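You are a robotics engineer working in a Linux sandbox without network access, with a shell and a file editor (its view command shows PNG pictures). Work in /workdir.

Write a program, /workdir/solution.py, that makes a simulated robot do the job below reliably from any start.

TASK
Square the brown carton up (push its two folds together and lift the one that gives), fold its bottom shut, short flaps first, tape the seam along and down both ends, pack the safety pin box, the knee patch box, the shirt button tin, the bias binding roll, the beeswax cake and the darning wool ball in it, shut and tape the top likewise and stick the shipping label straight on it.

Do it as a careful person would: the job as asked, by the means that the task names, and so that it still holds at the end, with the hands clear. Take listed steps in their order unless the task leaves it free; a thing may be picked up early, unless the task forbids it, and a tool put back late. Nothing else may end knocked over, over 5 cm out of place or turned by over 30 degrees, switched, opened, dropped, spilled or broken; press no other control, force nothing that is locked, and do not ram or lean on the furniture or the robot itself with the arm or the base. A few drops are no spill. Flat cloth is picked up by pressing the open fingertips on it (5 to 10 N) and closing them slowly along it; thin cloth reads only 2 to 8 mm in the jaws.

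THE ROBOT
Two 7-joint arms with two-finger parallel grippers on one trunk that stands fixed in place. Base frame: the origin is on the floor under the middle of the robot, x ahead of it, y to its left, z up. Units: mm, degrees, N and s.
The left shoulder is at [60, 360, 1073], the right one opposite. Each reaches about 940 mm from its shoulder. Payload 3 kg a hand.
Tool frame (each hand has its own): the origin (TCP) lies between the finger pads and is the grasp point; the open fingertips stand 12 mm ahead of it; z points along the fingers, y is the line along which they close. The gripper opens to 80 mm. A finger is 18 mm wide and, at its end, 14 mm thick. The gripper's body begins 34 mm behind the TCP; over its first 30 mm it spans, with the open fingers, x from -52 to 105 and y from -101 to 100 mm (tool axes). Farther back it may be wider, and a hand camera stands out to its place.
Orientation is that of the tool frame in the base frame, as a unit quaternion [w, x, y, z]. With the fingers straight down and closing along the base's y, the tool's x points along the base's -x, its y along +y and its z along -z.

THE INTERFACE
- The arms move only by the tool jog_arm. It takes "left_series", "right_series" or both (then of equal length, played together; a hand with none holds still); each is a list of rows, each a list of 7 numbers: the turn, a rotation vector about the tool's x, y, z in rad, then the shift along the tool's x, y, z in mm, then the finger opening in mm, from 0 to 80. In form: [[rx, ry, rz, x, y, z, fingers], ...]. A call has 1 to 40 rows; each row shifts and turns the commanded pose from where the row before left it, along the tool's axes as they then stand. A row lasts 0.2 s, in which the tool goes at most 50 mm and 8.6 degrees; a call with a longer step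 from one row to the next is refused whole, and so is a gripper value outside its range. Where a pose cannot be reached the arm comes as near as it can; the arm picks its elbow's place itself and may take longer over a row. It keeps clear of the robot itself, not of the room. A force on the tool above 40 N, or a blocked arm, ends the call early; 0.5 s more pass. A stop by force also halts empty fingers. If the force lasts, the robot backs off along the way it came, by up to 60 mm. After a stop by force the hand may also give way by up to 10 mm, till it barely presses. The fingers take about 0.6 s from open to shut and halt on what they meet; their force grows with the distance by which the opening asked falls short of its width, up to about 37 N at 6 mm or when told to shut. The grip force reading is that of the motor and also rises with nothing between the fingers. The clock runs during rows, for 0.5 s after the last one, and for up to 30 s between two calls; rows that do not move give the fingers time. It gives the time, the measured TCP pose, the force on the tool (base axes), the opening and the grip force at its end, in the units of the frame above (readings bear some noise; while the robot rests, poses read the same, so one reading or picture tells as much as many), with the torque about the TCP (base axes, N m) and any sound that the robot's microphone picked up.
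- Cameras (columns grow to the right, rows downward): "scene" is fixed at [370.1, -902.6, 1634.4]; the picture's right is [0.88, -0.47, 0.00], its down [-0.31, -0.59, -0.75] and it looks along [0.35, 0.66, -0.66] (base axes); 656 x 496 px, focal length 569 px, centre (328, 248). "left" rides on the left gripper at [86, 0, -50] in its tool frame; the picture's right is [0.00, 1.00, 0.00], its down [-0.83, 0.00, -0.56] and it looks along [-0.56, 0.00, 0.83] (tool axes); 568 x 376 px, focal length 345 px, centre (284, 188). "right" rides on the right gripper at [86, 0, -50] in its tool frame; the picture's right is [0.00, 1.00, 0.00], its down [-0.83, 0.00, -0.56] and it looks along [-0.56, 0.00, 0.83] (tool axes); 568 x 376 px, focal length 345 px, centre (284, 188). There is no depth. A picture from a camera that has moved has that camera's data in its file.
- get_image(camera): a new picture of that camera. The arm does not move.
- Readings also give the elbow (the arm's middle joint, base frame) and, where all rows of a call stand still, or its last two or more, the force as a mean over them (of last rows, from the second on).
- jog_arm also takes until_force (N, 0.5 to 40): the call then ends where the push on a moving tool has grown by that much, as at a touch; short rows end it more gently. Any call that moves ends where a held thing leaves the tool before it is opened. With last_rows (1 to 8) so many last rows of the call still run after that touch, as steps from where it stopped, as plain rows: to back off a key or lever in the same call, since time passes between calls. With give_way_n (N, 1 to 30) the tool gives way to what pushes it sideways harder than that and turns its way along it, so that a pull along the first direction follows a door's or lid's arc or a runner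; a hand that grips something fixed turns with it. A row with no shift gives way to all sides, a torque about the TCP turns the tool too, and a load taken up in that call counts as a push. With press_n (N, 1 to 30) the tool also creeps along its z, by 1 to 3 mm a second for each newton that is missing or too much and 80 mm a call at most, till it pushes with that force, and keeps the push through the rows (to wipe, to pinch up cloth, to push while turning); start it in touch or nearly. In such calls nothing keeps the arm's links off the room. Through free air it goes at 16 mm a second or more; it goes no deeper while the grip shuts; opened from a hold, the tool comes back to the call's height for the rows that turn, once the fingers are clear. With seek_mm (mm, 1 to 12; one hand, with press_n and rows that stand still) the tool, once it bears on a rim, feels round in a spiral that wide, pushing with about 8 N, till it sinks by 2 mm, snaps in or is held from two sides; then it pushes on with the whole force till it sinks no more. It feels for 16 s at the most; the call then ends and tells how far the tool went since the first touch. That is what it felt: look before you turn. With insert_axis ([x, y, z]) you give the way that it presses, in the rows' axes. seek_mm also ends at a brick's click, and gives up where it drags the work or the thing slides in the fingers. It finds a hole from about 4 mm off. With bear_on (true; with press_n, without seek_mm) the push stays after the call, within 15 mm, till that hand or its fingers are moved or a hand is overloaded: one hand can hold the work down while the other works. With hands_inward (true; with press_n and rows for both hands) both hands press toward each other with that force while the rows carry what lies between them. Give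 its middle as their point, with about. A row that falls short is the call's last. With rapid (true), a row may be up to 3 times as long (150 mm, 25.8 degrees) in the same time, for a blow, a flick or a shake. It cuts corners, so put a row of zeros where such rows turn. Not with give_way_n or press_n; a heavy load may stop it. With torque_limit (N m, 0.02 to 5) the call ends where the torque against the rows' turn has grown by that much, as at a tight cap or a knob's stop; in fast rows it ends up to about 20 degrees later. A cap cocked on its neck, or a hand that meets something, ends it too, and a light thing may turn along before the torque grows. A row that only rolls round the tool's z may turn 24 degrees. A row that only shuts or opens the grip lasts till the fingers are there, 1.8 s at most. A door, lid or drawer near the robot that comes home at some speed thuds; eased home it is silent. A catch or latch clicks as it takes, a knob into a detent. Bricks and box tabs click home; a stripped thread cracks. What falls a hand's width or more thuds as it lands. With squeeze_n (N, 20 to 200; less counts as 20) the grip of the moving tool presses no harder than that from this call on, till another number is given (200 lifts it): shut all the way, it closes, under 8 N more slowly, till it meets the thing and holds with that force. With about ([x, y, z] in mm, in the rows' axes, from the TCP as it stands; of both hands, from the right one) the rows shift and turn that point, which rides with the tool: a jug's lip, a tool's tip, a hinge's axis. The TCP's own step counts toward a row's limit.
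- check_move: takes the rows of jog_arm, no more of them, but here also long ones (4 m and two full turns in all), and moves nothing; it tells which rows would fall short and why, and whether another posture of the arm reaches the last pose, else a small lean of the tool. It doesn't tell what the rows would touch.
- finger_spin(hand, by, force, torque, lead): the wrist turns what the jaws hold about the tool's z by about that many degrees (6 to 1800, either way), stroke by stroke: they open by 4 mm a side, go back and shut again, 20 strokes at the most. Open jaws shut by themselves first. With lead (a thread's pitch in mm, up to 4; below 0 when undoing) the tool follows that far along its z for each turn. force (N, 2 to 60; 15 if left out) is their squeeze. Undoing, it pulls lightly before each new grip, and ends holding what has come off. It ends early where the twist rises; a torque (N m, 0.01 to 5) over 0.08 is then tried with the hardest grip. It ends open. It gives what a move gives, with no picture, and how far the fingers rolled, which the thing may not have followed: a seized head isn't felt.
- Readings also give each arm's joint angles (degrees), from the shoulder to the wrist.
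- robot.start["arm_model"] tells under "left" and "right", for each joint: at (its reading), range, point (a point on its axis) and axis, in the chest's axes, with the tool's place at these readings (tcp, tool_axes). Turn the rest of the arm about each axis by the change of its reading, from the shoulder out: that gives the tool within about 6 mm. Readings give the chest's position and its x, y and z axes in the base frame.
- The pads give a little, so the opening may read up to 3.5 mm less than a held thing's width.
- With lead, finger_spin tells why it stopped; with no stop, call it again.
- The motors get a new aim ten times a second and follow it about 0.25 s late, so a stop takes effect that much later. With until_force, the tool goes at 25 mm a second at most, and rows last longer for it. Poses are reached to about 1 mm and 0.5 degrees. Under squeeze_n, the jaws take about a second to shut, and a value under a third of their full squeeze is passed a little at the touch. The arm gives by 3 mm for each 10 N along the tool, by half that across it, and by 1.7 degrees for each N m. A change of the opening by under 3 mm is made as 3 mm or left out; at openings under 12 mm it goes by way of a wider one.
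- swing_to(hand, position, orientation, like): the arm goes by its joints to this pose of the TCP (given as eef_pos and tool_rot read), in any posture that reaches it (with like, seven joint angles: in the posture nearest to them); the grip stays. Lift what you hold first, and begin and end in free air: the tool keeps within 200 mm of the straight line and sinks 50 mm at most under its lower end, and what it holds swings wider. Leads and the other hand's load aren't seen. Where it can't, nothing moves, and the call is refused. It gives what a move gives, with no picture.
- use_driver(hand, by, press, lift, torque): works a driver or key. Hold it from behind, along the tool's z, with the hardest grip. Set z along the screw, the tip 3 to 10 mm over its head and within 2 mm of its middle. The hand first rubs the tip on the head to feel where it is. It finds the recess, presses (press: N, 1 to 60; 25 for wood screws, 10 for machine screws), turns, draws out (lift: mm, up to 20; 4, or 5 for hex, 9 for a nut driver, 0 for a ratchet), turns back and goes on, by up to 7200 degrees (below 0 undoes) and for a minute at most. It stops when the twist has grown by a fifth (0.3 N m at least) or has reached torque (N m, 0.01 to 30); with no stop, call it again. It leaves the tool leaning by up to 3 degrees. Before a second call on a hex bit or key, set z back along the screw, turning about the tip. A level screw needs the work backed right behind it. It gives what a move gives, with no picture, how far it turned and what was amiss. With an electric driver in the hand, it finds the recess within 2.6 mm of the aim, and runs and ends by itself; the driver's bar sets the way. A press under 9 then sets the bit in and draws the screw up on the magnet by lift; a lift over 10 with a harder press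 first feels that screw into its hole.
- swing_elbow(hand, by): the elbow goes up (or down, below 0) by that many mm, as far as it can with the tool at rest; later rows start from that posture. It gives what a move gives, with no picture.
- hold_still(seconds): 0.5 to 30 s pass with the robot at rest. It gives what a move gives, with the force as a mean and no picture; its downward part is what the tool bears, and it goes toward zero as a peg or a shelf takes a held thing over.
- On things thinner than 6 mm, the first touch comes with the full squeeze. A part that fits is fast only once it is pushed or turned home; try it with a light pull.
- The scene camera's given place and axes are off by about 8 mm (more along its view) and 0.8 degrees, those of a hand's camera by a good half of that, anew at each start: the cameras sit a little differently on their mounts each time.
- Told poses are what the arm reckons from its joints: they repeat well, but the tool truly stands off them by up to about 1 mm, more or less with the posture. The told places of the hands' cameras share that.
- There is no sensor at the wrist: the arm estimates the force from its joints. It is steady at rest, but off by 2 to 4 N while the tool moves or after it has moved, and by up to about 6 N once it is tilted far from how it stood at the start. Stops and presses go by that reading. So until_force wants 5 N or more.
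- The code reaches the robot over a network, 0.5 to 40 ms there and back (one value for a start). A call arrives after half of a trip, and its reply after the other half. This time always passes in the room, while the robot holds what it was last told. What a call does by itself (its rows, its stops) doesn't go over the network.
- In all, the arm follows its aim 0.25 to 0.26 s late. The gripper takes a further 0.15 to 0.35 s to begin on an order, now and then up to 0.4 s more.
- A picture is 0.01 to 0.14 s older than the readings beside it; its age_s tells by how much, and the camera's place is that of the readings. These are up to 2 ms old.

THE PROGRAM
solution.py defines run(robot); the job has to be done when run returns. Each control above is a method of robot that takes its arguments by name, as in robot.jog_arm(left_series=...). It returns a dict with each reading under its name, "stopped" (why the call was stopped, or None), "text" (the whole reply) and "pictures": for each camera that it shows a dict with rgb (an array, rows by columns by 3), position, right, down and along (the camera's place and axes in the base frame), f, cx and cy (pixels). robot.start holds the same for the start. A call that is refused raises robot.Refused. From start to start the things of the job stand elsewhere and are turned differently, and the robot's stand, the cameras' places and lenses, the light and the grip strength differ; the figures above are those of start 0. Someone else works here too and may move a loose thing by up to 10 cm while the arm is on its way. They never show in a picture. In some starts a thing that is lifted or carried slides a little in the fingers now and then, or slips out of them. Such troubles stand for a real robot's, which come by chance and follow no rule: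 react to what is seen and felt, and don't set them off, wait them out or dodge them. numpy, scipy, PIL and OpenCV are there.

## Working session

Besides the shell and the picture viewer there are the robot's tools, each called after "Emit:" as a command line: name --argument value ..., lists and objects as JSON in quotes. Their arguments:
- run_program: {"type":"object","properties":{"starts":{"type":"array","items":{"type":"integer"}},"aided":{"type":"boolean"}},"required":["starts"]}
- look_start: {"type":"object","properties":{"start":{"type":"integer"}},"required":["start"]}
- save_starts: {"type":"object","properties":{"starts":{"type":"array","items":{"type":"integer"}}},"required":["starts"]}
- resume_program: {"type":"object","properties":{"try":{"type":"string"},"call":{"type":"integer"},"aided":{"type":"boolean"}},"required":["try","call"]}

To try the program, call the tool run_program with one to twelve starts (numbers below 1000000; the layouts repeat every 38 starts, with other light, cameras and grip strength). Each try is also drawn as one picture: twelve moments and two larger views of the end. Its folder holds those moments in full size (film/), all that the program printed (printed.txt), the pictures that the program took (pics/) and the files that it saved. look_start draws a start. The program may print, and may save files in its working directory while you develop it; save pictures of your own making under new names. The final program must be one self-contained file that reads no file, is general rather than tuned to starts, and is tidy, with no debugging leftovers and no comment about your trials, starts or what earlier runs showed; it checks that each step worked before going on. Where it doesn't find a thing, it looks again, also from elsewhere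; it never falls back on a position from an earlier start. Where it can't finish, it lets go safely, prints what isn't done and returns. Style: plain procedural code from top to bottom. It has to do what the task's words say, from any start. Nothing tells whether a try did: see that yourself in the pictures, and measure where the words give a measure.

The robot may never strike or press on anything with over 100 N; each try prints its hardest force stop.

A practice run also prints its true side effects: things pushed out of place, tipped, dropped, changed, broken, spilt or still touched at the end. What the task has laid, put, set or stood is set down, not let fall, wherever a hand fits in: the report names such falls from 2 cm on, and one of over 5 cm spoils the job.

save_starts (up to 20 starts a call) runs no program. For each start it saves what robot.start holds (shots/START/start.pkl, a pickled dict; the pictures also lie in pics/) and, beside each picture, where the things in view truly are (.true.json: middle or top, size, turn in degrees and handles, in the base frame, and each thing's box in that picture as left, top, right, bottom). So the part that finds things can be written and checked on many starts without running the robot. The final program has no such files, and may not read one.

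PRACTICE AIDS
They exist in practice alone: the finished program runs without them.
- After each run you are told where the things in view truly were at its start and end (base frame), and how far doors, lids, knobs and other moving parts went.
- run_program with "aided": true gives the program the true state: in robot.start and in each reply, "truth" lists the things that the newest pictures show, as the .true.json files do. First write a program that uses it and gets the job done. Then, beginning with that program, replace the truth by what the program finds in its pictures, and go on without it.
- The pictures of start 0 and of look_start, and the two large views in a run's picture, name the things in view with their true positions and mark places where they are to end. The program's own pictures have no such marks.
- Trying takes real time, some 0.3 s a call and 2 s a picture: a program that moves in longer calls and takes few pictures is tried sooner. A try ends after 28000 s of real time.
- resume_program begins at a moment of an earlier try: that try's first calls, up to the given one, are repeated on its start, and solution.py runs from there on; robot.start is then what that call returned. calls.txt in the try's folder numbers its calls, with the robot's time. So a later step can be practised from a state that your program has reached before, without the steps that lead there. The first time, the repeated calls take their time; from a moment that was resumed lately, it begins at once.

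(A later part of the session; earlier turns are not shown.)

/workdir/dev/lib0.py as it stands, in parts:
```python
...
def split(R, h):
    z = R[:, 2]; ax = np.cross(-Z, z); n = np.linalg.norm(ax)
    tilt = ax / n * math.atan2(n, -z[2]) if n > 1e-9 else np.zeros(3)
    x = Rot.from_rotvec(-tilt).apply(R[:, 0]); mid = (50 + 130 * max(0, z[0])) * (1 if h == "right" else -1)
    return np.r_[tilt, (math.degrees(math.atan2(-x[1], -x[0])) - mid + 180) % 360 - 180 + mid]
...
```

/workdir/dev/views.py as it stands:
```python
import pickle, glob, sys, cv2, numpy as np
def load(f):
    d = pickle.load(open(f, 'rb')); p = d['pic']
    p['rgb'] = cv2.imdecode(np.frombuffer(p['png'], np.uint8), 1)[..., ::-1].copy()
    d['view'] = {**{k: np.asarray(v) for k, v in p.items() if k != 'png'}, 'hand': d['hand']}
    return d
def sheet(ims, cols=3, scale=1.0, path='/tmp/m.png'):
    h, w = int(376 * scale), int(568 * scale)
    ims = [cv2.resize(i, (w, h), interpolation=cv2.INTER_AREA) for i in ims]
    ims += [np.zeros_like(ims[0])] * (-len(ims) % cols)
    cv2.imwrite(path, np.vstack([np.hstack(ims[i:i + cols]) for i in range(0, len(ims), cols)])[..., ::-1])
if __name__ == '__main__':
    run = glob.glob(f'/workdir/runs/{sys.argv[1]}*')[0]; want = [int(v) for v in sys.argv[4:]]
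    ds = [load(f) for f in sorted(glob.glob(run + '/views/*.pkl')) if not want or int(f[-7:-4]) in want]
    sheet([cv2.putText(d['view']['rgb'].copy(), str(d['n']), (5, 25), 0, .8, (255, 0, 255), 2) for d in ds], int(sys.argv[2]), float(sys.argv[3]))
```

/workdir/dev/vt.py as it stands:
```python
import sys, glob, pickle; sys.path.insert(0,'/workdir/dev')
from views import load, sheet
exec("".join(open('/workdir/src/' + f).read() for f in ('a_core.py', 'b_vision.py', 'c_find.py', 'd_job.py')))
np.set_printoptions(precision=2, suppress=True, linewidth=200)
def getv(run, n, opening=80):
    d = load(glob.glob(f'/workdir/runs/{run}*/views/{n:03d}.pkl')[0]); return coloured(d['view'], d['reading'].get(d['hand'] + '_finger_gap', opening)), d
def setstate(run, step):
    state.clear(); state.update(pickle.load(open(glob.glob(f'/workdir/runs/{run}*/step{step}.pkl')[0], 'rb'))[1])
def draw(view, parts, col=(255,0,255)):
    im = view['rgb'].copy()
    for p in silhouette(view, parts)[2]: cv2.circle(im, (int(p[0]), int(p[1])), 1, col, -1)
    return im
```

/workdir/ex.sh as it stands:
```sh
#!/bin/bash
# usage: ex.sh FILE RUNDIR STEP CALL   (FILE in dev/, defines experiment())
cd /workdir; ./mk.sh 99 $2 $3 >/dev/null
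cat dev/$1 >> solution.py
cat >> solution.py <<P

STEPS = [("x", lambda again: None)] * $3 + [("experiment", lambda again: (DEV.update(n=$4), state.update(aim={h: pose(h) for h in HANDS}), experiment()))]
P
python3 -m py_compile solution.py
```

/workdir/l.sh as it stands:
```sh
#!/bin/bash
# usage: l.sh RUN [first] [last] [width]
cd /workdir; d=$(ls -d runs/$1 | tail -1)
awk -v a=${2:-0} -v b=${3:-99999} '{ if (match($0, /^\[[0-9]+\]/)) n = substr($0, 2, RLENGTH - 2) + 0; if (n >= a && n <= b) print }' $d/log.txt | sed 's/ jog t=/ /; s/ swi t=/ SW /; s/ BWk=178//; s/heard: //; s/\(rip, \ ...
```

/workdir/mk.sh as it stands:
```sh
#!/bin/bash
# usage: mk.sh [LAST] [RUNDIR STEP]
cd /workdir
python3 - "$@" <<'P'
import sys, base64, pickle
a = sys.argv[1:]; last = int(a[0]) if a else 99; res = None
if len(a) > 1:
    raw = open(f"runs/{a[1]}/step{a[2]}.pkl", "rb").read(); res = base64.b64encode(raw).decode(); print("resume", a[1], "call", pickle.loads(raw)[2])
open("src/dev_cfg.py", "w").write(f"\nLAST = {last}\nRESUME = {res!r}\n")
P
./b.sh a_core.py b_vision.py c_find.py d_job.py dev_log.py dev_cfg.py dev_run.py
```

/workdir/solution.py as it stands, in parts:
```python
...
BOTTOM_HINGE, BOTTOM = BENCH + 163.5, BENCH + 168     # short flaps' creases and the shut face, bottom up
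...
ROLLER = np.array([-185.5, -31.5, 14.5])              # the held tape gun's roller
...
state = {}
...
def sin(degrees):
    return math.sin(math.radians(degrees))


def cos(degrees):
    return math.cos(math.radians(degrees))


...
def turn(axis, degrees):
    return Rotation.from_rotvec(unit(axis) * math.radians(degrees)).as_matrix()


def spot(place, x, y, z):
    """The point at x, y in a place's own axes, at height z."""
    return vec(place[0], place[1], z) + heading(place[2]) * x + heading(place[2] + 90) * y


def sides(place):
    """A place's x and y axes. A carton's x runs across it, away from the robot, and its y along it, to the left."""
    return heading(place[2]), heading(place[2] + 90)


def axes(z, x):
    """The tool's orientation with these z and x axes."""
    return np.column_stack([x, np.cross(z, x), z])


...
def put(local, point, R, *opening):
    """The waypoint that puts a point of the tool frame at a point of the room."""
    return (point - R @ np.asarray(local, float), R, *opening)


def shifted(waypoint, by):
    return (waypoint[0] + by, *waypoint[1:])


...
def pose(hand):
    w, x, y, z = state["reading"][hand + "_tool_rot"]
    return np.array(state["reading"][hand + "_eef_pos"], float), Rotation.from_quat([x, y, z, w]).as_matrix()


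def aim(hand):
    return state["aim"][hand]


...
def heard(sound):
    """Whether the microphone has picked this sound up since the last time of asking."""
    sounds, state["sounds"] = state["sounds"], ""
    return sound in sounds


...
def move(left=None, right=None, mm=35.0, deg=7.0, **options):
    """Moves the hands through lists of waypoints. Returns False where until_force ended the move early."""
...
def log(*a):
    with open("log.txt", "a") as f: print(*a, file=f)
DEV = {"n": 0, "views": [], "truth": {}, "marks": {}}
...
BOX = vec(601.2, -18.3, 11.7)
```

View /tmp/m1.png

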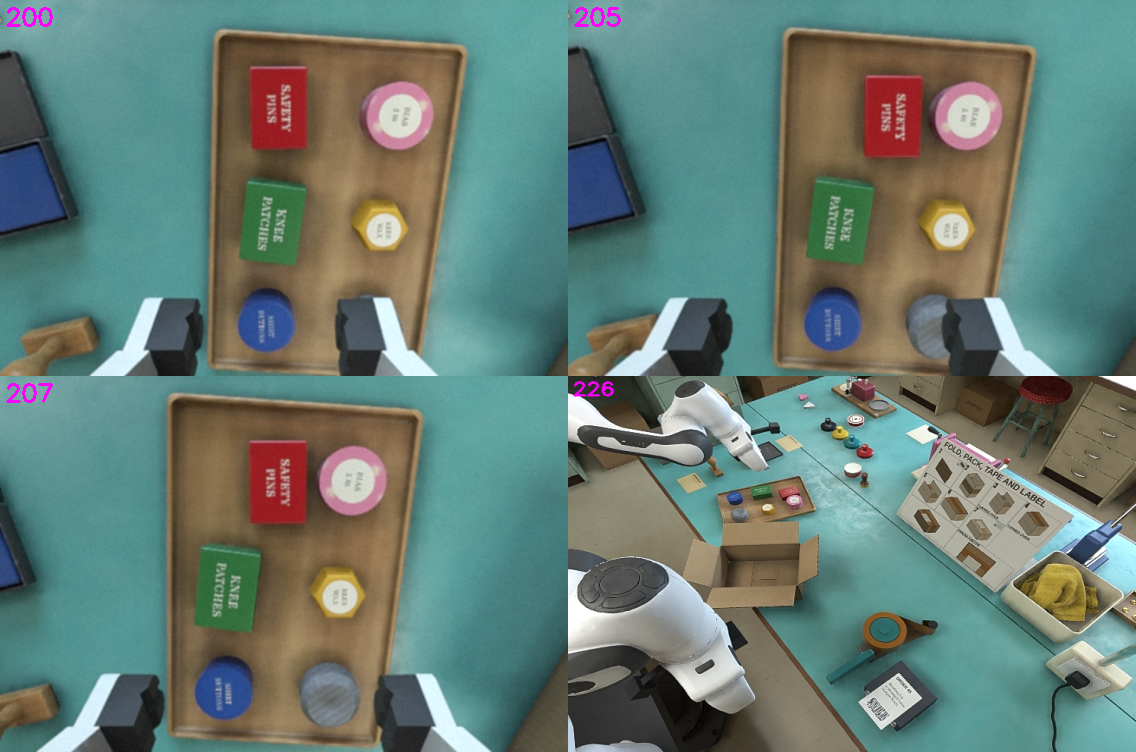

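View /tmp/m.png

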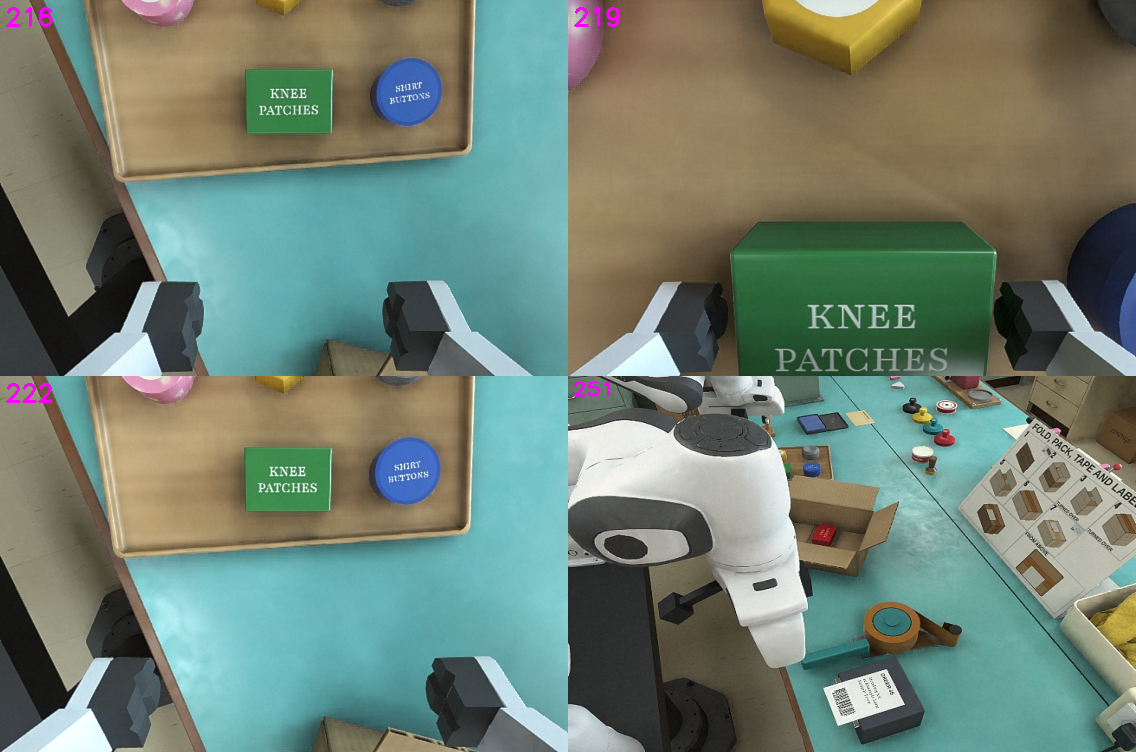

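```bash
cd /workdir; echo "=== 110"; ./l.sh 093_start110 55 9999 210 | head -70; echo "=== 63"; ./l.sh 093_start63 0 9999 200 | tail -42
```

```text
=== 110
[55] slide_flat:795 SW 120 |r 692,-197,1069.0 F=-0.8,1.7,0.2 g=80.1 q=15,18,-0,94,0,68,21
[56] slide_flat:796 122 |r 691,-197,929.6 F=1.1,0.1,-1.4 g=80.1
[57] slide_flat:797 123 |r 691,-197,905.4 F=1.0,-0.4,2.9 g=80.1
[58] slide_flat:799 124 |r 691,-197,905.2 F=-5.3,-2.4,19.7 g=80.1
[59] slide_flat:800 126 |r 690,-194,905.1 F=-1.5,0.4,20.2 g=80.1
[60] slide_flat:801 128 |r 688,-195,1068.1 F=0.7,0.0,-2.4 g=80.1
[61] look_down:571 SW 133 |r 737,-195,1270.3 F=1.2,1.4,-1.6 g=80.1 q=9,7,7,93,-13,48,-159
[62] look_down:572 photo right
[63] look_down:571 SW 135 |r 577,-195,1270.4 F=2.4,2.0,-0.5 g=80.1 q=20,-21,0,123,-16,47,-152
[64] look_down:572 photo right
   find flat carton [ 6.891e+02 -1.968e+02  6.000e-01] true None
   fit flat [ 6.891e+02 -1.968e+02  6.000e-01] -> [ 6.883e+02 -1.959e+02  5.000e-01] shear 1.5 share 1.00 [1. 0. 1. 1.]
[65] slide_flat:795 SW 141 |r 689,-196,1068.4 F=0.1,0.9,-0.2 g=80.1 q=17,18,-2,95,0,67,19
[66] slide_flat:796 142 |r 689,-196,928.6 F=0.2,-0.1,-0.2 g=80.1
[67] slide_flat:797 144 |r 689,-195,905.4 F=0.7,1.2,2.4 g=80.1
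[68] slide_flat:799 145 |r 689,-195,905.2 F=-6.3,-1.6,19.6 g=80.1
[69] slide_flat:800 146 |r 690,-194,905.1 F=-5.8,1.0,20.1 g=79.8
[70] slide_flat:801 148 |r 688,-195,1068.6 F=1.3,0.5,-1.4 g=80.1
[71] look_down:571 SW 153 |r 738,-195,1270.9 F=2.6,0.5,-2.7 g=80.1 q=8,7,7,92,-12,49,-159
[72] look_down:572 photo right
[73] look_down:571 SW 155 |r 577,-195,1270.3 F=3.3,1.0,-0.6 g=80.1 q=21,-21,-0,123,-16,47,-152
[74] look_down:572 photo right
   find flat carton [ 690.2 -196.     3.4] true None
   fit flat [ 690.2 -196.     3.4] -> [ 689.1 -195.4    3.3] shear 1.5 share 1.00 [0. 0. 1. 1.]
[75] square_up:847 SW 158 |r 702,-402,1062.7 F=-0.1,1.2,-0.3 g=80.1 q=-0,17,-2,98,-6,65,-93
[76] square_up:848 SW 161 |l 677,14,1060.6 F=-1.6,1.4,-0.2 g=80.1 q=28,27,0,84,8,66,-62
[77] square_up:849 photo left
[78] square_up:849 photo right
   fit flat [ 689.1 -195.4    3.3] -> [ 688.8 -194.8    3.4] shear 1.6 share 0.96 [1. 3. 1. 3.]
[79] push_folds:830 163 |l 677,12,930.6 F=-1.1,0.4,-0.3 g=40.0 |r 702,-399,933.0 F=3.1,0.0,-0.2 g=40.0
[80] push_folds:831 164 |l 677,11,892.9 F=-1.9,0.4,1.1 g=40.0 |r 701,-397,893.7 F=0.3,-1.3,1.6 g=40.0
[81] push_folds:832 166 |l 678,1,892.8 F=-2.2,6.4,-0.6 g=40.0 |r 700,-388,903.7 F=0.7,-5.9,-2.8 g=40.0
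[82] push_folds:834 168 |l 680,0,893.2 F=-6.2,22.7,2.9 g=40.3 |r 701,-387,904.2 F=1.5,-20.8,-1.1 g=40.0
[83] push_folds:834 168 |l 680,0,893.2 F=-5.6,24.2,2.5 g=40.3 |r 700,-387,904.6 F=1.9,-24.1,-0.6 g=40.0
[84] push_folds:834 169 |l 681,0,893.2 F=-5.7,27.0,2.7 g=40.3 |r 700,-387,904.6 F=2.5,-26.9,-0.3 g=40.0
[85] push_folds:837 172 |l 678,3,893.3 F=-2.1,6.2,0.3 g=40.0 |r 700,-381,937.5 F=-0.3,-5.3,-2.4 g=40.0
[86] push_folds:838 181 |l 682,-77,898.6 F=-0.6,-0.2,0.8 g=40.0 |r 701,-394,1016.6 F=0.3,-0.1,1.1 g=40.0
[87] push_folds:838 183 |l 679,-26,898.3 F=-2.0,-1.4,-0.4 g=40.0 |r 700,-379,982.9 F=1.0,-1.6,1.4 g=40.0
[88] push_folds:839 185 |l 679,-26,898.2 F=-1.9,-1.3,-0.4 g=40.0 |r 702,-405,982.7 F=0.9,2.1,-1.3 g=40.0
[89] push_folds:840 187 |l 676,15,1090.6 F=-1.1,0.5,-0.2 g=40.0 |r 702,-416,1113.4 F=0.6,0.7,-1.2 g=40.0
[90] square_up:852 photo left
[91] square_up:852 photo right
   fit lying [ 688.8 -194.8    3.4] -> [ 689.7 -222.8    3.1] shear 35.9 share 0.99 [ 1. -1.  0.  0.]
==== 2 standing it on end call 91 cpu 19 [ 689.7 -222.8    3.1]
[92] park:308 SW 190 |l 419,430,1230.2 F=-0.4,-0.4,-0.2 g=40.0 q=-10,-34,-1,128,-0,86,-10
[93] stand_on_end:882 SW 195 |r 531,-217,1122.7 F=2.8,-0.6,1.4 g=40.0 q=77,-44,-53,146,-76,46,-23
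[94] stand_on_end:883 197 |r 535,-217,993.5 F=3.9,2.2,-0.2 g=59.9
[95] stand_on_end:884 199 |r 580,-214,976.5 F=1.2,1.1,-0.7 g=59.9
[96] pinch:866 200 |r 580,-215,976.8 F=2.0,1.2,0.2 g=3.4
[97] stand_on_end:886 205 |r 692,-157,1130.2 F=0.0,1.7,-0.1 g=3.4
[98] stand_on_end:887 207 |r 691,-158,1112.9 F=0.7,-0.4,4.0 g=3.4
[99] stand_on_end:888 209 |r 692,-158,1113.0 F=0.8,1.3,-0.5 g=30.2
[100] stand_on_end:889 210 |r 692,-157,1211.1 F=1.0,0.4,-0.8 g=30.2
==== 3 folding the bottom call 100 cpu 21 [670.  -95.   -2.7]
[101] views_of_carton:700 SW 215 |r 536,-314,1253.6 F=1.0,1.7,0.4 g=30.2 q=3,-19,-0,114,7,78,-48
[102] views_of_carton:700 SW 218 |l 538,4,1253.4 F=-1.3,0.6,0.0 g=40.0 q=17,0,19,94,2,76,-14
[103] views_of_carton:702 photo left
[104] views_of_carton:702 photo right
   fit sleeve [670.  -95.   -2.7] -> [674.6 -95.3  -3.2] shear 36.1 share 0.97 [-1. -0. -1.  1.]
[105] park:308 SW 220 |r 420,-430,1230.1 F=0.3,0.7,-0.8 g=30.2 q=-11,-34,-0,128,0,86,-11
[106] take_near_flap:899 SW 222 |l 598,-75,1208.3 F=-2.6,1.8,-0.4 g=40.0 q=36,21,-1,73,12,79,-59
[107] take_near_flap:900 224 |l 599,-76,1147.1 F=-0.9,0.7,-0.7 g=44.0
[108] take_near_flap:901 225 |l 598,-76,1107.3 F=0.2,0.5,-0.5 g=44.0
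[109] pinch:866 227 |l 599,-76,1107.3 F=0.6,0.7,-0.5 g=3.4
[110] push_square:914 SW 229 |r 596,-288,1205.2 F=2.3,-0.5,-0.1 g=30.2 q=4,-4,4,103,0,80,-25
[111] push_square:915 230 |r 614,-277,1110.5 F=0.5,-0.3,-1.0 g=60.2
[112] push_square:916 234 |r 667,-222,1105.8 F=0.8,0.9,-0.7 g=60.2
[113] fold_shut:990 238 |r 669,-191,1067.0 F=2.5,2.8,11.6 g=60.2
[114] fold_shut:992 240 |l 598,-76,1107.9 F=-0.8,0.8,-0.1 g=30.2 |r 669,-191,1066.5 F=1.6,3.0,11.1 g=60.2
[115] fold_shut:995 244 |l 721,-5,1113.2 F=-0.9,1.0,0.0 g=79.8 |r 669,-191,1066.5 F=1.7,2.9,9.0 g=60.2
=== 63
[361] views_of_carton:700 SW 787 |l 589,56,988.6 F=-2.2,-1.5,13.0 g=35.5 |r 618,-224,1203.8 F=1.1,-1.0,0.1 g=80.0 q=4,2,6,98,10,80,-86
[362] views_of_carton:701 photo right
[363] views_of_carton:700 SW 790 |l 590,56,988.6 F=-2.1,-0.8,13.2 g=35.6 |r 468,-176,1203.5 F=0.4,-0.4,-0.2 g=80.0 q=22,-26,0,128,5,69,-29
[364] views_of_carton:701 photo right
   fit shut [600.6 -17.2   4. ] -> [596.9 -19.9   5.2] shear 90.5 share 0.83 [90. 88. 89. 88.]
[365] take_gun:1104 SW 792 |l 590,56,988.4 F=-3.3,0.9,13.7 g=35.6 |r 624,-451,1113.1 F=0.0,0.0,0.3 g=80.0 q=-2,2,-7,109,0,68,-9
[366] has_moved:587 photo right
   find tape gun [ 668.6 -431.7   -1.1] true None
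[367] take_gun:1108 794 |l 590,56,988.5 F=-2.2,-0.7,13.4 g=35.6 |r 624,-450,958.3 F=0.5,-0.6,-1.2 g=40.0
[368] take_gun:1109 796 |l 590,56,988.5 F=-2.2,-0.7,13.3 g=35.6 |r 623,-449,923.5 F=1.9,0.1,-0.3 g=40.0
[369] take_gun:1110 797 |l 590,56,988.4 F=-1.8,-0.8,13.0 g=35.6 |r 624,-449,923.4 F=2.3,-0.2,-0.1 g=21.8
[370] take_gun:1113 799 |l 590,56,988.4 F=-1.7,-1.0,12.9 g=35.6 |r 624,-449,1054.0 F=0.3,-1.3,-3.8 g=21.8
[371] run_tape:1153 806 |l 590,56,991.2 F=-1.3,-5.9,6.1 g=36.0 |r 597,-179,1122.6 F=0.1,2.1,-1.3 g=0.0 TIGHT r j5=-156 <stopped in row 28 (right hand): the held thing left the tool>
[372] after_dropping_gun:1215 807 |l 590,56,991.2 F=-0.7,-4.2,5.5 g=36.0 |r 597,-180,1125.6 F=0.3,1.6,-1.2 g=50.2 TIGHT r j5=-156
[373] park:308 SW 811 |l 590,56,991.2 F=-0.5,-4.2,5.4 g=36.0 |r 421,-430,1229.8 F=1.2,-0.6,0.1 g=50.2 q=-10,-34,-0,128,-0,86,-11
[374] hold_seam:964 813 |l 591,55,988.8 F=-2.2,1.0,10.2 g=35.9
[375] bear_down:950 814 |l 591,55,988.6 F=-2.9,1.0,14.7 g=35.9
[376] look_down:571 SW 818 |l 591,55,988.6 F=-2.7,0.4,14.1 g=36.0 |r 718,-280,1270.4 F=0.1,-0.6,-0.5 g=50.2 q=5,0,2,101,-6,45,-170
[377] look_down:572 photo right
[378] look_down:571 SW 820 |l 591,55,988.6 F=-2.7,1.1,14.6 g=36.0 |r 519,-280,1270.8 F=1.3,0.6,0.4 g=50.2 q=13,-35,-1,135,-10,47,-163
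[379] look_down:572 photo right
   find tape gun None true None
   find standing tape gun None true None
[380] look_down:571 SW 825 |l 591,55,988.6 F=-2.7,0.6,14.4 g=36.0 |r 719,-280,1270.3 F=-0.3,0.6,-1.4 g=50.2 q=7,0,1,101,-6,45,-169
[381] look_down:572 photo right
[382] look_down:571 SW 827 |l 591,55,988.6 F=-2.9,1.2,14.7 g=36.1 |r 519,-280,1270.7 F=0.8,1.3,-0.5 g=50.2 q=13,-35,-1,135,-10,47,-163
[383] look_down:572 photo right
   find tape gun None true None
   find standing tape gun None true None
[384] look_down:571 SW 831 |l 591,55,988.6 F=-3.3,1.0,14.9 g=36.1 |r 719,-409,1270.7 F=0.4,0.6,-0.1 g=50.2 q=1,-0,-5,102,4,45,-187
[385] look_down:572 photo right
[386] look_down:571 SW 833 |l 591,55,988.6 F=-2.2,0.3,14.2 g=36.1 |r 519,-410,1270.3 F=-0.3,0.7,-0.4 g=50.2 q=-4,-36,-2,136,3,46,-188
[387] look_down:572 photo right
   find tape gun None true None
   find standing tape gun None true None
[388] look_down:571 SW 838 |l 591,55,988.6 F=-2.6,0.7,14.4 g=36.1 |r 719,-281,1271.2 F=-0.1,0.9,-1.5 g=50.2 q=2,0,6,101,-6,45,-169
[389] look_down:572 photo right
[390] look_down:571 SW 841 |l 591,55,988.6 F=-2.9,0.6,14.6 g=36.1 |r 519,-280,1270.7 F=0.0,-0.5,-1.0 g=50.2 q=13,-35,-1,135,-10,47,-163
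[391] look_down:572 photo right
   find tape gun None true None
   find standing tape gun None true None
TROUBLE the tape gun was not found where it fell ['do:1494', 'tape_top:1466', 'tape_seam:1235', 'after_dropping_gun:1222']
```

```bash
cd /workdir; cat > /tmp/t.py <<'P'
import sys; sys.path.insert(0,'dev')
from vt import *
setstate('093_start70', 10)
for n in (216,219):
    v,d=getv('093_start70', n)
    smooth = cv2.GaussianBlur(v["rgb"].astype(np.float32) / 255, (0, 0), 0.7)
    hue, s, l = cv2.split(cv2.cvtColor(smooth, cv2.COLOR_RGB2HSV))
    print(n, v['masks']['bench'].sum(), np.median(hue[v['masks']['bench']]), v['masks']['green'].sum(), hue[260,200], hue[80,260])
# bench hue statistics
import collections
out=[]
for run in sorted(glob.glob('runs/09[23]_start*')):
    for f in sorted(glob.glob(run+'/views/*.pkl'))[:8:2]:
        d=load(f); rgb=d['view']['rgb']
        hue, s, l = cv2.split(cv2.cvtColor(cv2.GaussianBlur(rgb.astype(np.float32) / 255, (0, 0), 0.7), cv2.COLOR_RGB2HSV))
        b=(hue>135)&(hue<205)&(s>.09)
        out.append(np.percentile(hue[b],[5,50,95]))
out=np.array(out); print(out.min(0), out.max(0))
P
python3 /tmp/t.py
```

```text
216 80383 182.51424 5844 183.64427 131.17441
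219 8888 136.1384 0 135.11426 38.002228
[152.97 162.47 166.77] [180.31 187.47 199.1 ]
```

```bash
cd /workdir; ./l.sh 093_start110 115 9999 230 | head -50; ./l.sh 093_start110 0 56 150 | grep -E "fit flat|find|slide_flat:800"; python3 dev/views.py 093_start63 2 1.0 377 379 387 392; ls runs/093_start110 runs/093_start110/film | head -40
```

```text
[115] fold_shut:995 244 |l 721,-5,1113.2 F=-0.9,1.0,0.0 g=79.8 |r 669,-191,1066.5 F=1.7,2.9,9.0 g=60.2
[116] fold_shut:996 249 |l 719,-87,1065.9 F=1.2,8.7,9.8 g=80.1 |r 669,-194,1064.6 F=0.7,-2.6,5.5 g=60.5
[117] fold_shut:998 251 |l 719,-91,1063.3 F=-0.4,5.2,6.9 g=80.1 |r 665,-254,1092.9 F=1.0,3.8,-2.5 g=60.2
[118] fold_shut:999 254 |l 718,-91,1063.2 F=0.0,3.8,6.6 g=80.1 |r 584,-188,1103.5 F=1.1,2.0,-1.4 g=50.4
[119] pinch:866 255 |l 718,-92,1063.2 F=-0.9,2.9,6.3 g=80.1 |r 584,-188,1104.2 F=1.3,0.8,2.5 g=3.4
[120] fold_shut:1001 259 |r 642,-192,1099.8 F=0.6,3.7,7.4 g=14.3 <stopped in row 17 (right hand): the force on the tool passed its limit at 44 N (the readings are from after the stop)>
   BACK OFF left
[121] back_off:313 261 |l 718,-92,1060.1 F=-2.6,0.7,2.5 g=79.8 |r 641,-192,1100.3 F=1.7,3.1,5.1 g=14.3
[122] back_off:317 262 |l 721,-79,1095.5 F=0.0,0.4,-0.6 g=79.8 |r 641,-192,1100.6 F=0.0,2.6,5.9 g=14.0 <left hand out of reach, approached as far as the arm can: row 3 (row 3: the arm is stretched; short by 20.0 mm and 0.0 degrees
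TROUBLE a pose was out of reach ['do:1498', 'back_off:1612', 'back_off:317', 'move:219']
==== 0 finding the things call 0 cpu 0 0
   fit flat [ 696. -192.  168.] -> [ 696.1 -199.   169.9] shear -1.8 share 0.54 [ 0. -4.  4.  3.]
   fit flat [ 696.1 -199.   -10.1] -> [ 693.5 -200.3  -10.1] shear 2.0 share 0.98 [1. 1. 2. 2.]
   find tape gun [ 772.4 -469.    -0.9] true None
   find label [ 638.6 -642.3   15. ] true None
   find tray [744.8 136.8   1.8] true None
   find safety pin box [654.4  87.9   6.4] true None
   find knee patch box [746.8  90.7  -2.4] true None
   find shirt button tin [839.1  92.9  -0. ] true None
   find bias binding roll [651.9 180.1   0. ] true None
   find beeswax cake [744.1 182.6  11.1] true None
   find darning wool ball [836.2 185.2  -0. ] true None
[33] slide_flat:800 68 |r 689,-194,905.3 F=-3.2,-1.2,16.6 g=79.8
   find flat carton [ 691.4 -198.1   -2.8] true None
   fit flat [ 691.4 -198.1   -2.8] -> [ 690.3 -197.1   -3.1] shear 1.5 share 1.00 [ 1. -0.  1.  1.]
   find flat carton [ 691.1 -197.4   -2.8] true None
   fit flat [ 691.1 -197.4   -2.8] -> [ 690.  -196.5   -3.2] shear 1.5 share 0.99 [ 1. -0.  1.  1.]
   find flat carton [ 691.4 -198.3   -2.7] true None
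   fit flat [ 691.4 -198.3   -2.7] -> [ 690.6 -197.2   -3.1] shear 1.6 share 1.00 [0. 0. 1. 1.]
runs/093_start110:
calls.txt
film
film.png
log.txt
pics
printed.txt
solution.py
step0.pkl
step1.pkl
step2.pkl
step3.pkl
truth.pkl
views

runs/093_start110/film:
00_0s.png
01_17s.png
02_35s.png
03_55s.png
04_75s.png
05_102s.png
06_120s.png
07_142s.png
08_172s.png
09_205s.png
10_244s.png
11_262s.png
```

View /tmp/m.png

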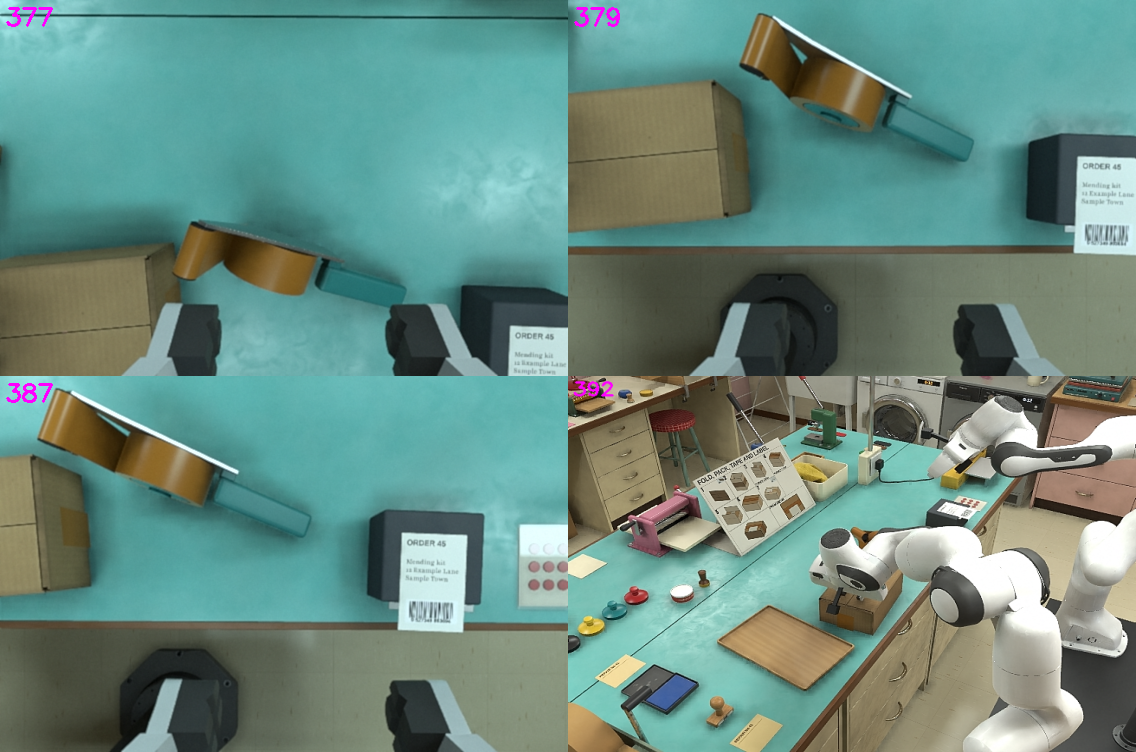

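```bash
cd /workdir; for s in 092_start42 092_start45 092_start46 092_start48 092_start50 092_start51 092_start52 092_start53 092_start55 092_start56 092_start72 092_start75 093_start57 093_start59 093_start61 093_start63 093_start64 093_start67 093_start68 093_start70 093_start73; do echo "$s $(grep -A12 '==== 4' runs/$s/log.txt | grep 'fit bottom' | head -1 | sed 's/.*->//')"; grep -B3 -m1 -E "run_tape:11(5[5-7])" runs/$s/log.txt | tail -2 | sed 's/ jog t=/ /; s/heard: //' | cut -c1-170; done
```

```text
092_start42  [591.  -30.4  10.4] shear 90.1 share 0.94 [91. 88. 91. 88.]
[112] run_tape:1154 233 |l 705,449,1253.5 F=-0.4,-0.5,-0.3 g=36.4
[113] run_tape:1155 swi t=237 |l 705,450,1253.2 F=-1.4,0.6,-1.2 g=36.4 q=-50,5,44,93,-1,62,-7
092_start45  [595.5 -15.3  12.8] shear 90.0 share 0.86 [92. 88. 91. 88.]
[117] run_tape:1154 234 |l 706,448,1254.5 F=1.0,1.3,1.5 g=35.5
[118] run_tape:1155 swi t=239 |l 705,450,1253.0 F=1.1,0.5,0.8 g=35.5 |r 599,-94,1250.0 F=0.3,-2.8,5.3 g=22.0 q=-52,6,46,93,-2,62,-7
092_start46  [613.9 -14.7  11. ] shear 89.9 share 0.96 [92. 88. 92. 88.]
092_start48  [592.2  -5.9  11.5] shear 90.6 share 0.88 [89. 88. 87. 88.]
[114] run_tape:1154 234 |l 705,450,1252.8 F=-0.8,0.4,0.5 g=35.3
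[115] run_tape:1155 swi t=238 |l 705,450,1253.0 F=0.2,2.9,-0.2 g=35.3 q=-46,5,40,93,-1,62,-7
092_start50  [588.9  -3.3  11.8] shear 90.1 share 0.94 [87. 88. 88. 88.]
[132] run_tape:1154 278 |l 706,448,1253.7 F=-1.0,1.4,0.9 g=35.6 |r 592,-84,1250.3 F=-1.3,-2.9,5.8 g=21.8
[133] run_tape:1155 swi t=283 |l 705,450,1252.5 F=-1.3,-0.5,0.5 g=35.6 |r 592,-84,1250.3 F=-1.4,-1.9,7.1 g=21.8 q=13,4,-22,93,6,62,-11
092_start51  [587.6 -14.8   9.8] shear 90.5 share 0.82 [93. 88. 92. 88.]
[235] run_tape:1154 444 |l 705,448,1254.1 F=0.3,1.0,0.0 g=36.5 |r 587,-96,1250.3 F=0.3,-0.3,6.3 g=22.0
[236] run_tape:1155 swi t=449 |l 705,450,1252.9 F=-1.4,1.2,0.6 g=36.5 |r 587,-96,1250.3 F=-0.3,0.8,5.6 g=22.0 q=-45,5,38,94,-0,61,-8
092_start52  [587.5  -5.9  12.1] shear 90.1 share 0.92 [85. 88. 88. 86.]
[115] run_tape:1154 238 |l 706,448,1254.6 F=-1.6,1.1,-0.3 g=35.8 |r 590,-87,1249.5 F=0.2,-1.5,8.6 g=21.8
[116] run_tape:1155 swi t=244 |l 705,451,1253.1 F=-0.9,1.2,-0.2 g=35.8 |r 590,-87,1249.5 F=-1.0,-2.4,8.1 g=21.8 q=9,4,-19,93,5,62,-11
092_start53  [589.5  -4.4  11.9] shear 89.9 share 0.94 [90. 88. 91. 88.]
[134] run_tape:1154 280 |l 706,449,1253.0 F=-1.8,-0.4,1.3 g=35.8
[135] run_tape:1155 swi t=284 |l 705,450,1253.3 F=0.3,1.9,0.4 g=35.8 q=13,4,-22,94,6,62,-11
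092_start55  [609.6 -17.7  10.9] shear 89.8 share 0.96 [90. 88. 89. 88.]
[114] run_tape:1154 237 |l 706,448,1253.6 F=-0.4,1.2,-0.3 g=35.6 |r 610,-98,1251.8 F=2.7,-0.7,5.5 g=21.8
[115] run_tape:1155 swi t=241 |l 704,450,1253.4 F=1.0,0.8,1.7 g=35.6 |r 610,-98,1251.8 F=2.7,-0.8,6.5 g=21.8 q=-45,5,38,93,-1,62,-7
092_start56 
092_start72 
092_start75 
093_start57  [595.1 -45.8   7.3] shear 90.3 share 0.91 [86. 88. 92. 88.]
[109] press:1146 222 |l 592,29,1062.8 F=0.2,-0.9,13.7 g=35.0 |r 597,-172,1195.0 F=3.1,-3.1,-2.1 g=22.0 <rip>
[110] run_tape:1156 226 |l 593,28,1062.8 F=0.6,0.1,13.3 g=35.0 |r 594,-149,1255.8 F=1.7,2.0,-1.9 g=22.0 <rip>
093_start59  [601.  -26.1  10.2] shear 89.8 share 0.91 [91. 88. 91. 88.]
[109] press:1146 228 |l 596,52,1063.3 F=-3.0,1.4,10.5 g=36.0 |r 609,-150,1195.1 F=2.6,-5.5,-3.7 g=22.0
[110] run_tape:1156 233 |l 596,52,1063.3 F=-0.9,-1.1,12.0 g=36.0 |r 605,-128,1255.9 F=2.0,-0.6,-2.8 g=22.0 <rip>
093_start61  [593.4  17.2  14.3] shear 90.0 share 0.89 [92. 88. 84. 88.]
[108] press:1146 221 |l 583,91,1063.1 F=-1.4,-1.7,11.7 g=34.8 |r 610,-110,1195.0 F=2.0,-8.6,-4.8 g=22.0 TIGHT r j5=-155
[109] run_tape:1156 225 |l 583,91,1063.1 F=-0.9,-1.8,11.8 g=34.8 |r 604,-87,1257.2 F=0.7,-5.3,-3.9 g=22.0 <rip, rip>
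093_start63  [595.8 -15.3   8.1] shear 90.9 share 0.76 [87. 85. 92. 87.]
[151] press:1146 319 |l 590,57,1062.3 F=-0.5,-3.0,12.1 g=34.8 |r 600,-143,1195.1 F=1.0,-2.2,-5.8 g=21.8
[152] run_tape:1156 323 |l 590,57,1062.3 F=0.1,-4.1,12.5 g=34.9 |r 596,-121,1256.7 F=1.1,1.7,-5.6 g=21.8 <rip, rip>
093_start64  [601.2 -18.3  11.7] shear 89.9 share 0.90 [93. 88. 91. 88.]
[112] press:1146 228 |l 598,61,1062.6 F=2.3,-0.9,13.4 g=35.0 |r 613,-144,1194.2 F=-2.0,-1.6,-1.3 g=21.8 TIGHT r j5=-155
[113] run_tape:1156 233 |l 599,61,1062.6 F=3.5,-2.5,12.8 g=35.0 |r 608,-122,1256.4 F=-2.1,0.9,-2.0 g=21.8
093_start67  [613.7  40.   16.1] shear 89.9 share 0.96 [89. 88. 91. 88.]
[110] press:1146 218 |l 598,119,1062.9 F=-0.1,0.7,12.6 g=34.9 |r 634,-84,1194.6 F=1.6,-5.5,-3.5 g=21.8 TIGHT r j5=-156
[111] run_tape:1156 222 |l 599,118,1062.9 F=1.5,-1.3,12.8 g=35.1 |r 627,-61,1256.6 F=-0.5,-1.5,-6.4 g=21.8
093_start68  [597.2 -17.    9.8] shear 90.2 share 0.92 [87. 88. 88. 88.]
[105] press:1146 219 |l 590,60,1063.9 F=-0.7,3.2,11.7 g=35.1 |r 605,-145,1195.0 F=0.2,-6.2,-3.3 g=21.8
[106] run_tape:1156 223 |l 590,60,1063.9 F=-0.4,3.3,11.6 g=35.1 |r 601,-124,1256.9 F=-0.5,-4.1,-3.1 g=21.8 <rip>
093_start70  [584.9  -4.3  10.8] shear 89.4 share 0.79 [88. 88. 88. 88.]
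[111] press:1146 227 |l 585,71,1062.0 F=-0.7,0.5,14.0 g=35.0 |r 594,-130,1194.9 F=-0.2,-4.1,-3.8 g=21.9
[112] run_tape:1156 231 |l 585,71,1062.0 F=0.3,-0.3,13.4 g=35.0 |r 590,-107,1256.2 F=-0.7,-0.8,-4.6 g=21.9 <rip>
093_start73  [587.7  -3.7  13.3] shear 89.9 share 0.91 [88. 88. 91. 88.]
[109] press:1146 228 |l 582,68,1063.2 F=-0.3,2.2,11.8 g=34.7 |r 602,-131,1195.5 F=-0.7,-9.2,-5.4 g=21.9 TIGHT r j5=-156 <rip>
[110] run_tape:1156 233 |l 582,68,1063.2 F=-0.3,2.5,11.3 g=34.7 |r 597,-109,1257.3 F=-1.6,-6.5,-5.1 g=21.9 <rip>
```

```bash
cd /workdir; ./l.sh 093_start64 98 113 200; cat > dev/e52.py <<'P'

def experiment():
    box = BOX; state["gun's home"] = state["tape gun"]; state["opening"]["right"] = 0; state["opening"]["left"] = 36
    state["aim"]["left"] = shifted(aim("left"), -Z * 4)
    across, along = sides(box)
    def roller(a, h, pitch, roll=0, yaw=0, b=0):
        return put(ROLLER, spot(box, b, a, BOTTOM + h), turn(Z, yaw) @ axes(across, along * cos(pitch) + Z * sin(pitch)) @ turn(Y, roll))
    def tell():
        p, R = pose("right")
        for n, t in DEV["last"].items():
            if "gun" in n: log("   TRUTH", n, t, "in tool", np.round(R.T @ (np.array(t["centre"]) - p), 1))
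            elif n == "brown carton" or "tape" in n: log("   TRUTH", n, t)
    move(right=[roller(-140, -41, 81)], mm=4); tell()
    for v in VARIANTS:
        log("variant", v); heard("rip")
        move(right=[roller(-142, -41, *v)], mm=4)
        move(right=[roller(-123, -41, *v)], mm=3); tell()
        move(right=[roller(-122, -8, *v)], mm=4)
        if heard("rip"): break
        move(right=[roller(-142, -8, *v)], mm=6)
    state["robot"].get_image(camera="scene")
P
./ex.sh e52.py 093_start64 4 107; echo "BOX = vec(601.2,-18.3,11.7); VARIANTS=[(81,0,0),(81,5,0),(81,-5,0),(81,0,4),(81,0,-4),(75,0,0),(86,0,0)]" >> solution.py
```

```text
[98] views_of_carton:701 photo right
[99] views_of_carton:700 SW 207 |l 599,61,1062.6 F=4.7,0.9,15.3 g=35.0 |r 483,-169,1253.2 F=0.3,-0.6,0.0 g=79.9 q=22,-23,0,118,5,76,-28
[100] views_of_carton:701 photo right
   fit bottom up [615.  -11.5   4.4] -> [601.2 -18.3  11.7] shear 89.9 share 0.90 [93. 88. 91. 88.]
[101] take_gun:1104 SW 210 |l 599,61,1062.6 F=3.1,-0.3,15.1 g=35.0 |r 665,-437,1113.0 F=-0.6,-1.3,0.5 g=79.9 q=-6,9,-1,100,0,70,-7
[102] has_moved:587 photo right
   find tape gun [ 7.107e+02 -4.182e+02 -5.000e-01] true None
[103] take_gun:1108 212 |l 598,61,1062.6 F=3.0,-1.3,14.0 g=35.0 |r 666,-436,958.8 F=0.0,-0.8,0.2 g=39.9
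[104] take_gun:1109 214 |l 599,61,1062.6 F=3.3,-1.5,14.5 g=35.0 |r 665,-436,923.3 F=0.6,-0.5,-0.6 g=39.9
[105] take_gun:1110 215 |l 599,61,1062.6 F=3.7,-1.2,14.0 g=35.0 |r 665,-436,923.5 F=-0.2,-0.6,-0.7 g=21.8
[106] take_gun:1113 217 |l 599,61,1062.6 F=3.3,-0.6,14.3 g=35.0 |r 665,-436,1053.1 F=0.0,-0.4,-5.2 g=21.8
[107] run_tape:1153 224 |l 599,61,1062.6 F=3.2,-2.0,13.3 g=35.0 |r 616,-162,1195.0 F=-3.3,2.3,-3.3 g=21.8 TIGHT r j5=-159
[108] press:1146 225 |l 599,61,1062.6 F=3.4,-2.0,13.3 g=35.0 |r 614,-151,1194.7 F=-2.5,0.6,-2.8 g=21.8 TIGHT r j5=-157
[109] press:1146 226 |l 599,61,1062.6 F=3.5,-1.8,13.2 g=35.0 |r 613,-149,1194.9 F=-1.7,0.9,-2.6 g=21.8 TIGHT r j5=-156
[110] press:1146 227 |l 599,61,1062.6 F=3.0,-1.9,13.6 g=35.0 |r 613,-147,1195.0 F=-2.1,2.1,-3.1 g=21.8 TIGHT r j5=-156
[111] press:1146 227 |l 598,61,1062.6 F=2.4,-1.0,13.5 g=35.0 |r 613,-144,1194.0 F=-1.8,-1.1,-1.7 g=21.8 TIGHT r j5=-156
[112] press:1146 228 |l 598,61,1062.6 F=2.3,-0.9,13.4 g=35.0 |r 613,-144,1194.2 F=-2.0,-1.6,-1.3 g=21.8 TIGHT r j5=-155
[113] run_tape:1156 233 |l 599,61,1062.6 F=3.5,-2.5,12.8 g=35.0 |r 608,-122,1256.4 F=-2.1,0.9,-2.0 g=21.8
TROUBLE the tape did not take on the right wall ['do:1494', 'tape_bottom:1420', 'tape_seam:1231', 'run_tape:1157']
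```

Emit:
resume_program --try "093_start64" --call 107 --aided true

```text
start 64: the program ran to its end; ended at 281 s after 30 calls; force stops 0; side effects: kit box back bottom is still touched; kit box front bottom is still touched; kit gun is still touched; picture: runs/096_start64/film.png
truly, at the start (base frame, mm): brown carton middle [703.0, -57.0, 882.0], turned -80.0 degrees; safety pin box middle [926.0, 324.0, 896.0], turned -164.0 degrees; brown carton inside top [664.0, -64.0, 958.0], turned -80.0 degrees; knee patch box middle [836.0, 305.0, 898.0], turned -172.0 degrees; shirt button tin middle [746.0, 287.0, 897.0], turned -164.0 degrees; bias binding roll middle [945.0, 233.0, 899.0], turned -172.0 degrees; beeswax cake middle [854.0, 215.0, 896.0], turned -164.0 degrees; darning wool ball middle [764.0, 197.0, 901.0], turned -172.0 degrees; shipping label middle [699.0, -570.0, 955.0], turned -109.0 degrees; brown carton back bottom flap middle [645.0, -219.0, 891.0], turned to 0.0 degrees (shut 90.0, open 0.0); teal tape gun middle [710.0, -419.0, 909.0], turned 0.0 degrees; brown carton back wall middle [728.0, -205.0, 891.0], turned to 178.0 degrees (shut 90.0, open 0.0); brown carton back top flap middle [811.0, -191.0, 891.0], turned to 0.0 degrees (shut 90.0, open 0.0); brown carton front bottom flap middle [620.0, -71.0, 882.0], turned to 0.0 degrees (shut 90.0, open 0.0); brown carton left bottom flap middle [619.0, -36.0, 888.0], turned to 0.0 degrees (shut 90.0, open 0.0); repair ticket middle [620.0, 510.0, 881.0], turned -90.0 degrees
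truly, at the end (base frame, mm): brown carton middle [525.0, -34.0, 1002.0], turned -79.0 degrees; safety pin box middle [926.0, 324.0, 896.0], turned -164.0 degrees; brown carton inside top [600.0, -18.0, 1042.0], turned -79.0 degrees; knee patch box middle [836.0, 305.0, 898.0], turned -172.0 degrees; shirt button tin middle [746.0, 287.0, 897.0], turned -164.0 degrees; bias binding roll middle [945.0, 233.0, 899.0], turned -172.0 degrees; beeswax cake middle [854.0, 215.0, 896.0], turned -164.0 degrees; darning wool ball middle [764.0, 197.0, 901.0], turned -172.0 degrees; shipping label middle [699.0, -570.0, 955.0], turned -109.0 degrees; brown carton left bottom flap middle [585.0, 54.0, 1043.0], turned to 90.0 degrees (shut 90.0, open 0.0); brown carton left wall middle [578.0, 91.0, 1001.0], turned to 90.0 degrees (shut 90.0, open 0.0); teal tape gun middle [638.0, -197.0, 1177.0], turned -91.0 degrees; brown carton back bottom flap middle [638.0, -10.0, 1048.0], turned to 90.3 degrees (shut 90.0, open 0.0); brown carton front bottom flap middle [562.0, -26.0, 1048.0], turned to 90.3 degrees (shut 90.0, open 0.0); brown carton back wall middle [676.0, -3.0, 1003.0], turned to 90.0 degrees (shut 90.0, open 0.0); brown carton left top flap middle [579.0, 91.0, 921.0], turned to -1.3 degrees (shut 90.0, open 0.0)
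truly, parts that move: brown carton back bottom flap turns from 90 (shut) to 0 (open) degrees: 0 at the start, 0 to 90.3 on the way, 90.3 at the end; brown carton back wall turns from 90 (shut) to 0 (open) degrees: 178 at the start, 89.9 to 178 on the way, 90 at the end; brown carton back top flap turns from 90 (shut) to 0 (open) degrees: 0 at the start, 0 to 0 on the way, 0 at the end; brown carton front bottom flap turns from 90 (shut) to 0 (open) degrees: 0 at the start, 0 to 90.3 on the way, 90.3 at the end; brown carton left bottom flap turns from 90 (shut) to 0 (open) degrees: 0 at the start, 0 to 90 on the way, 90 at the end; brown carton left wall turns from 90 (shut) to 0 (open) degrees: 90.1 at the start, 90 to 90.1 on the way, 90 at the end; brown carton left top flap turns from 90 (shut) to 0 (open) degrees: -1.3 at the start, -1.3 to -1.3 on the way, -1.3 at the end
ALL DONE
```

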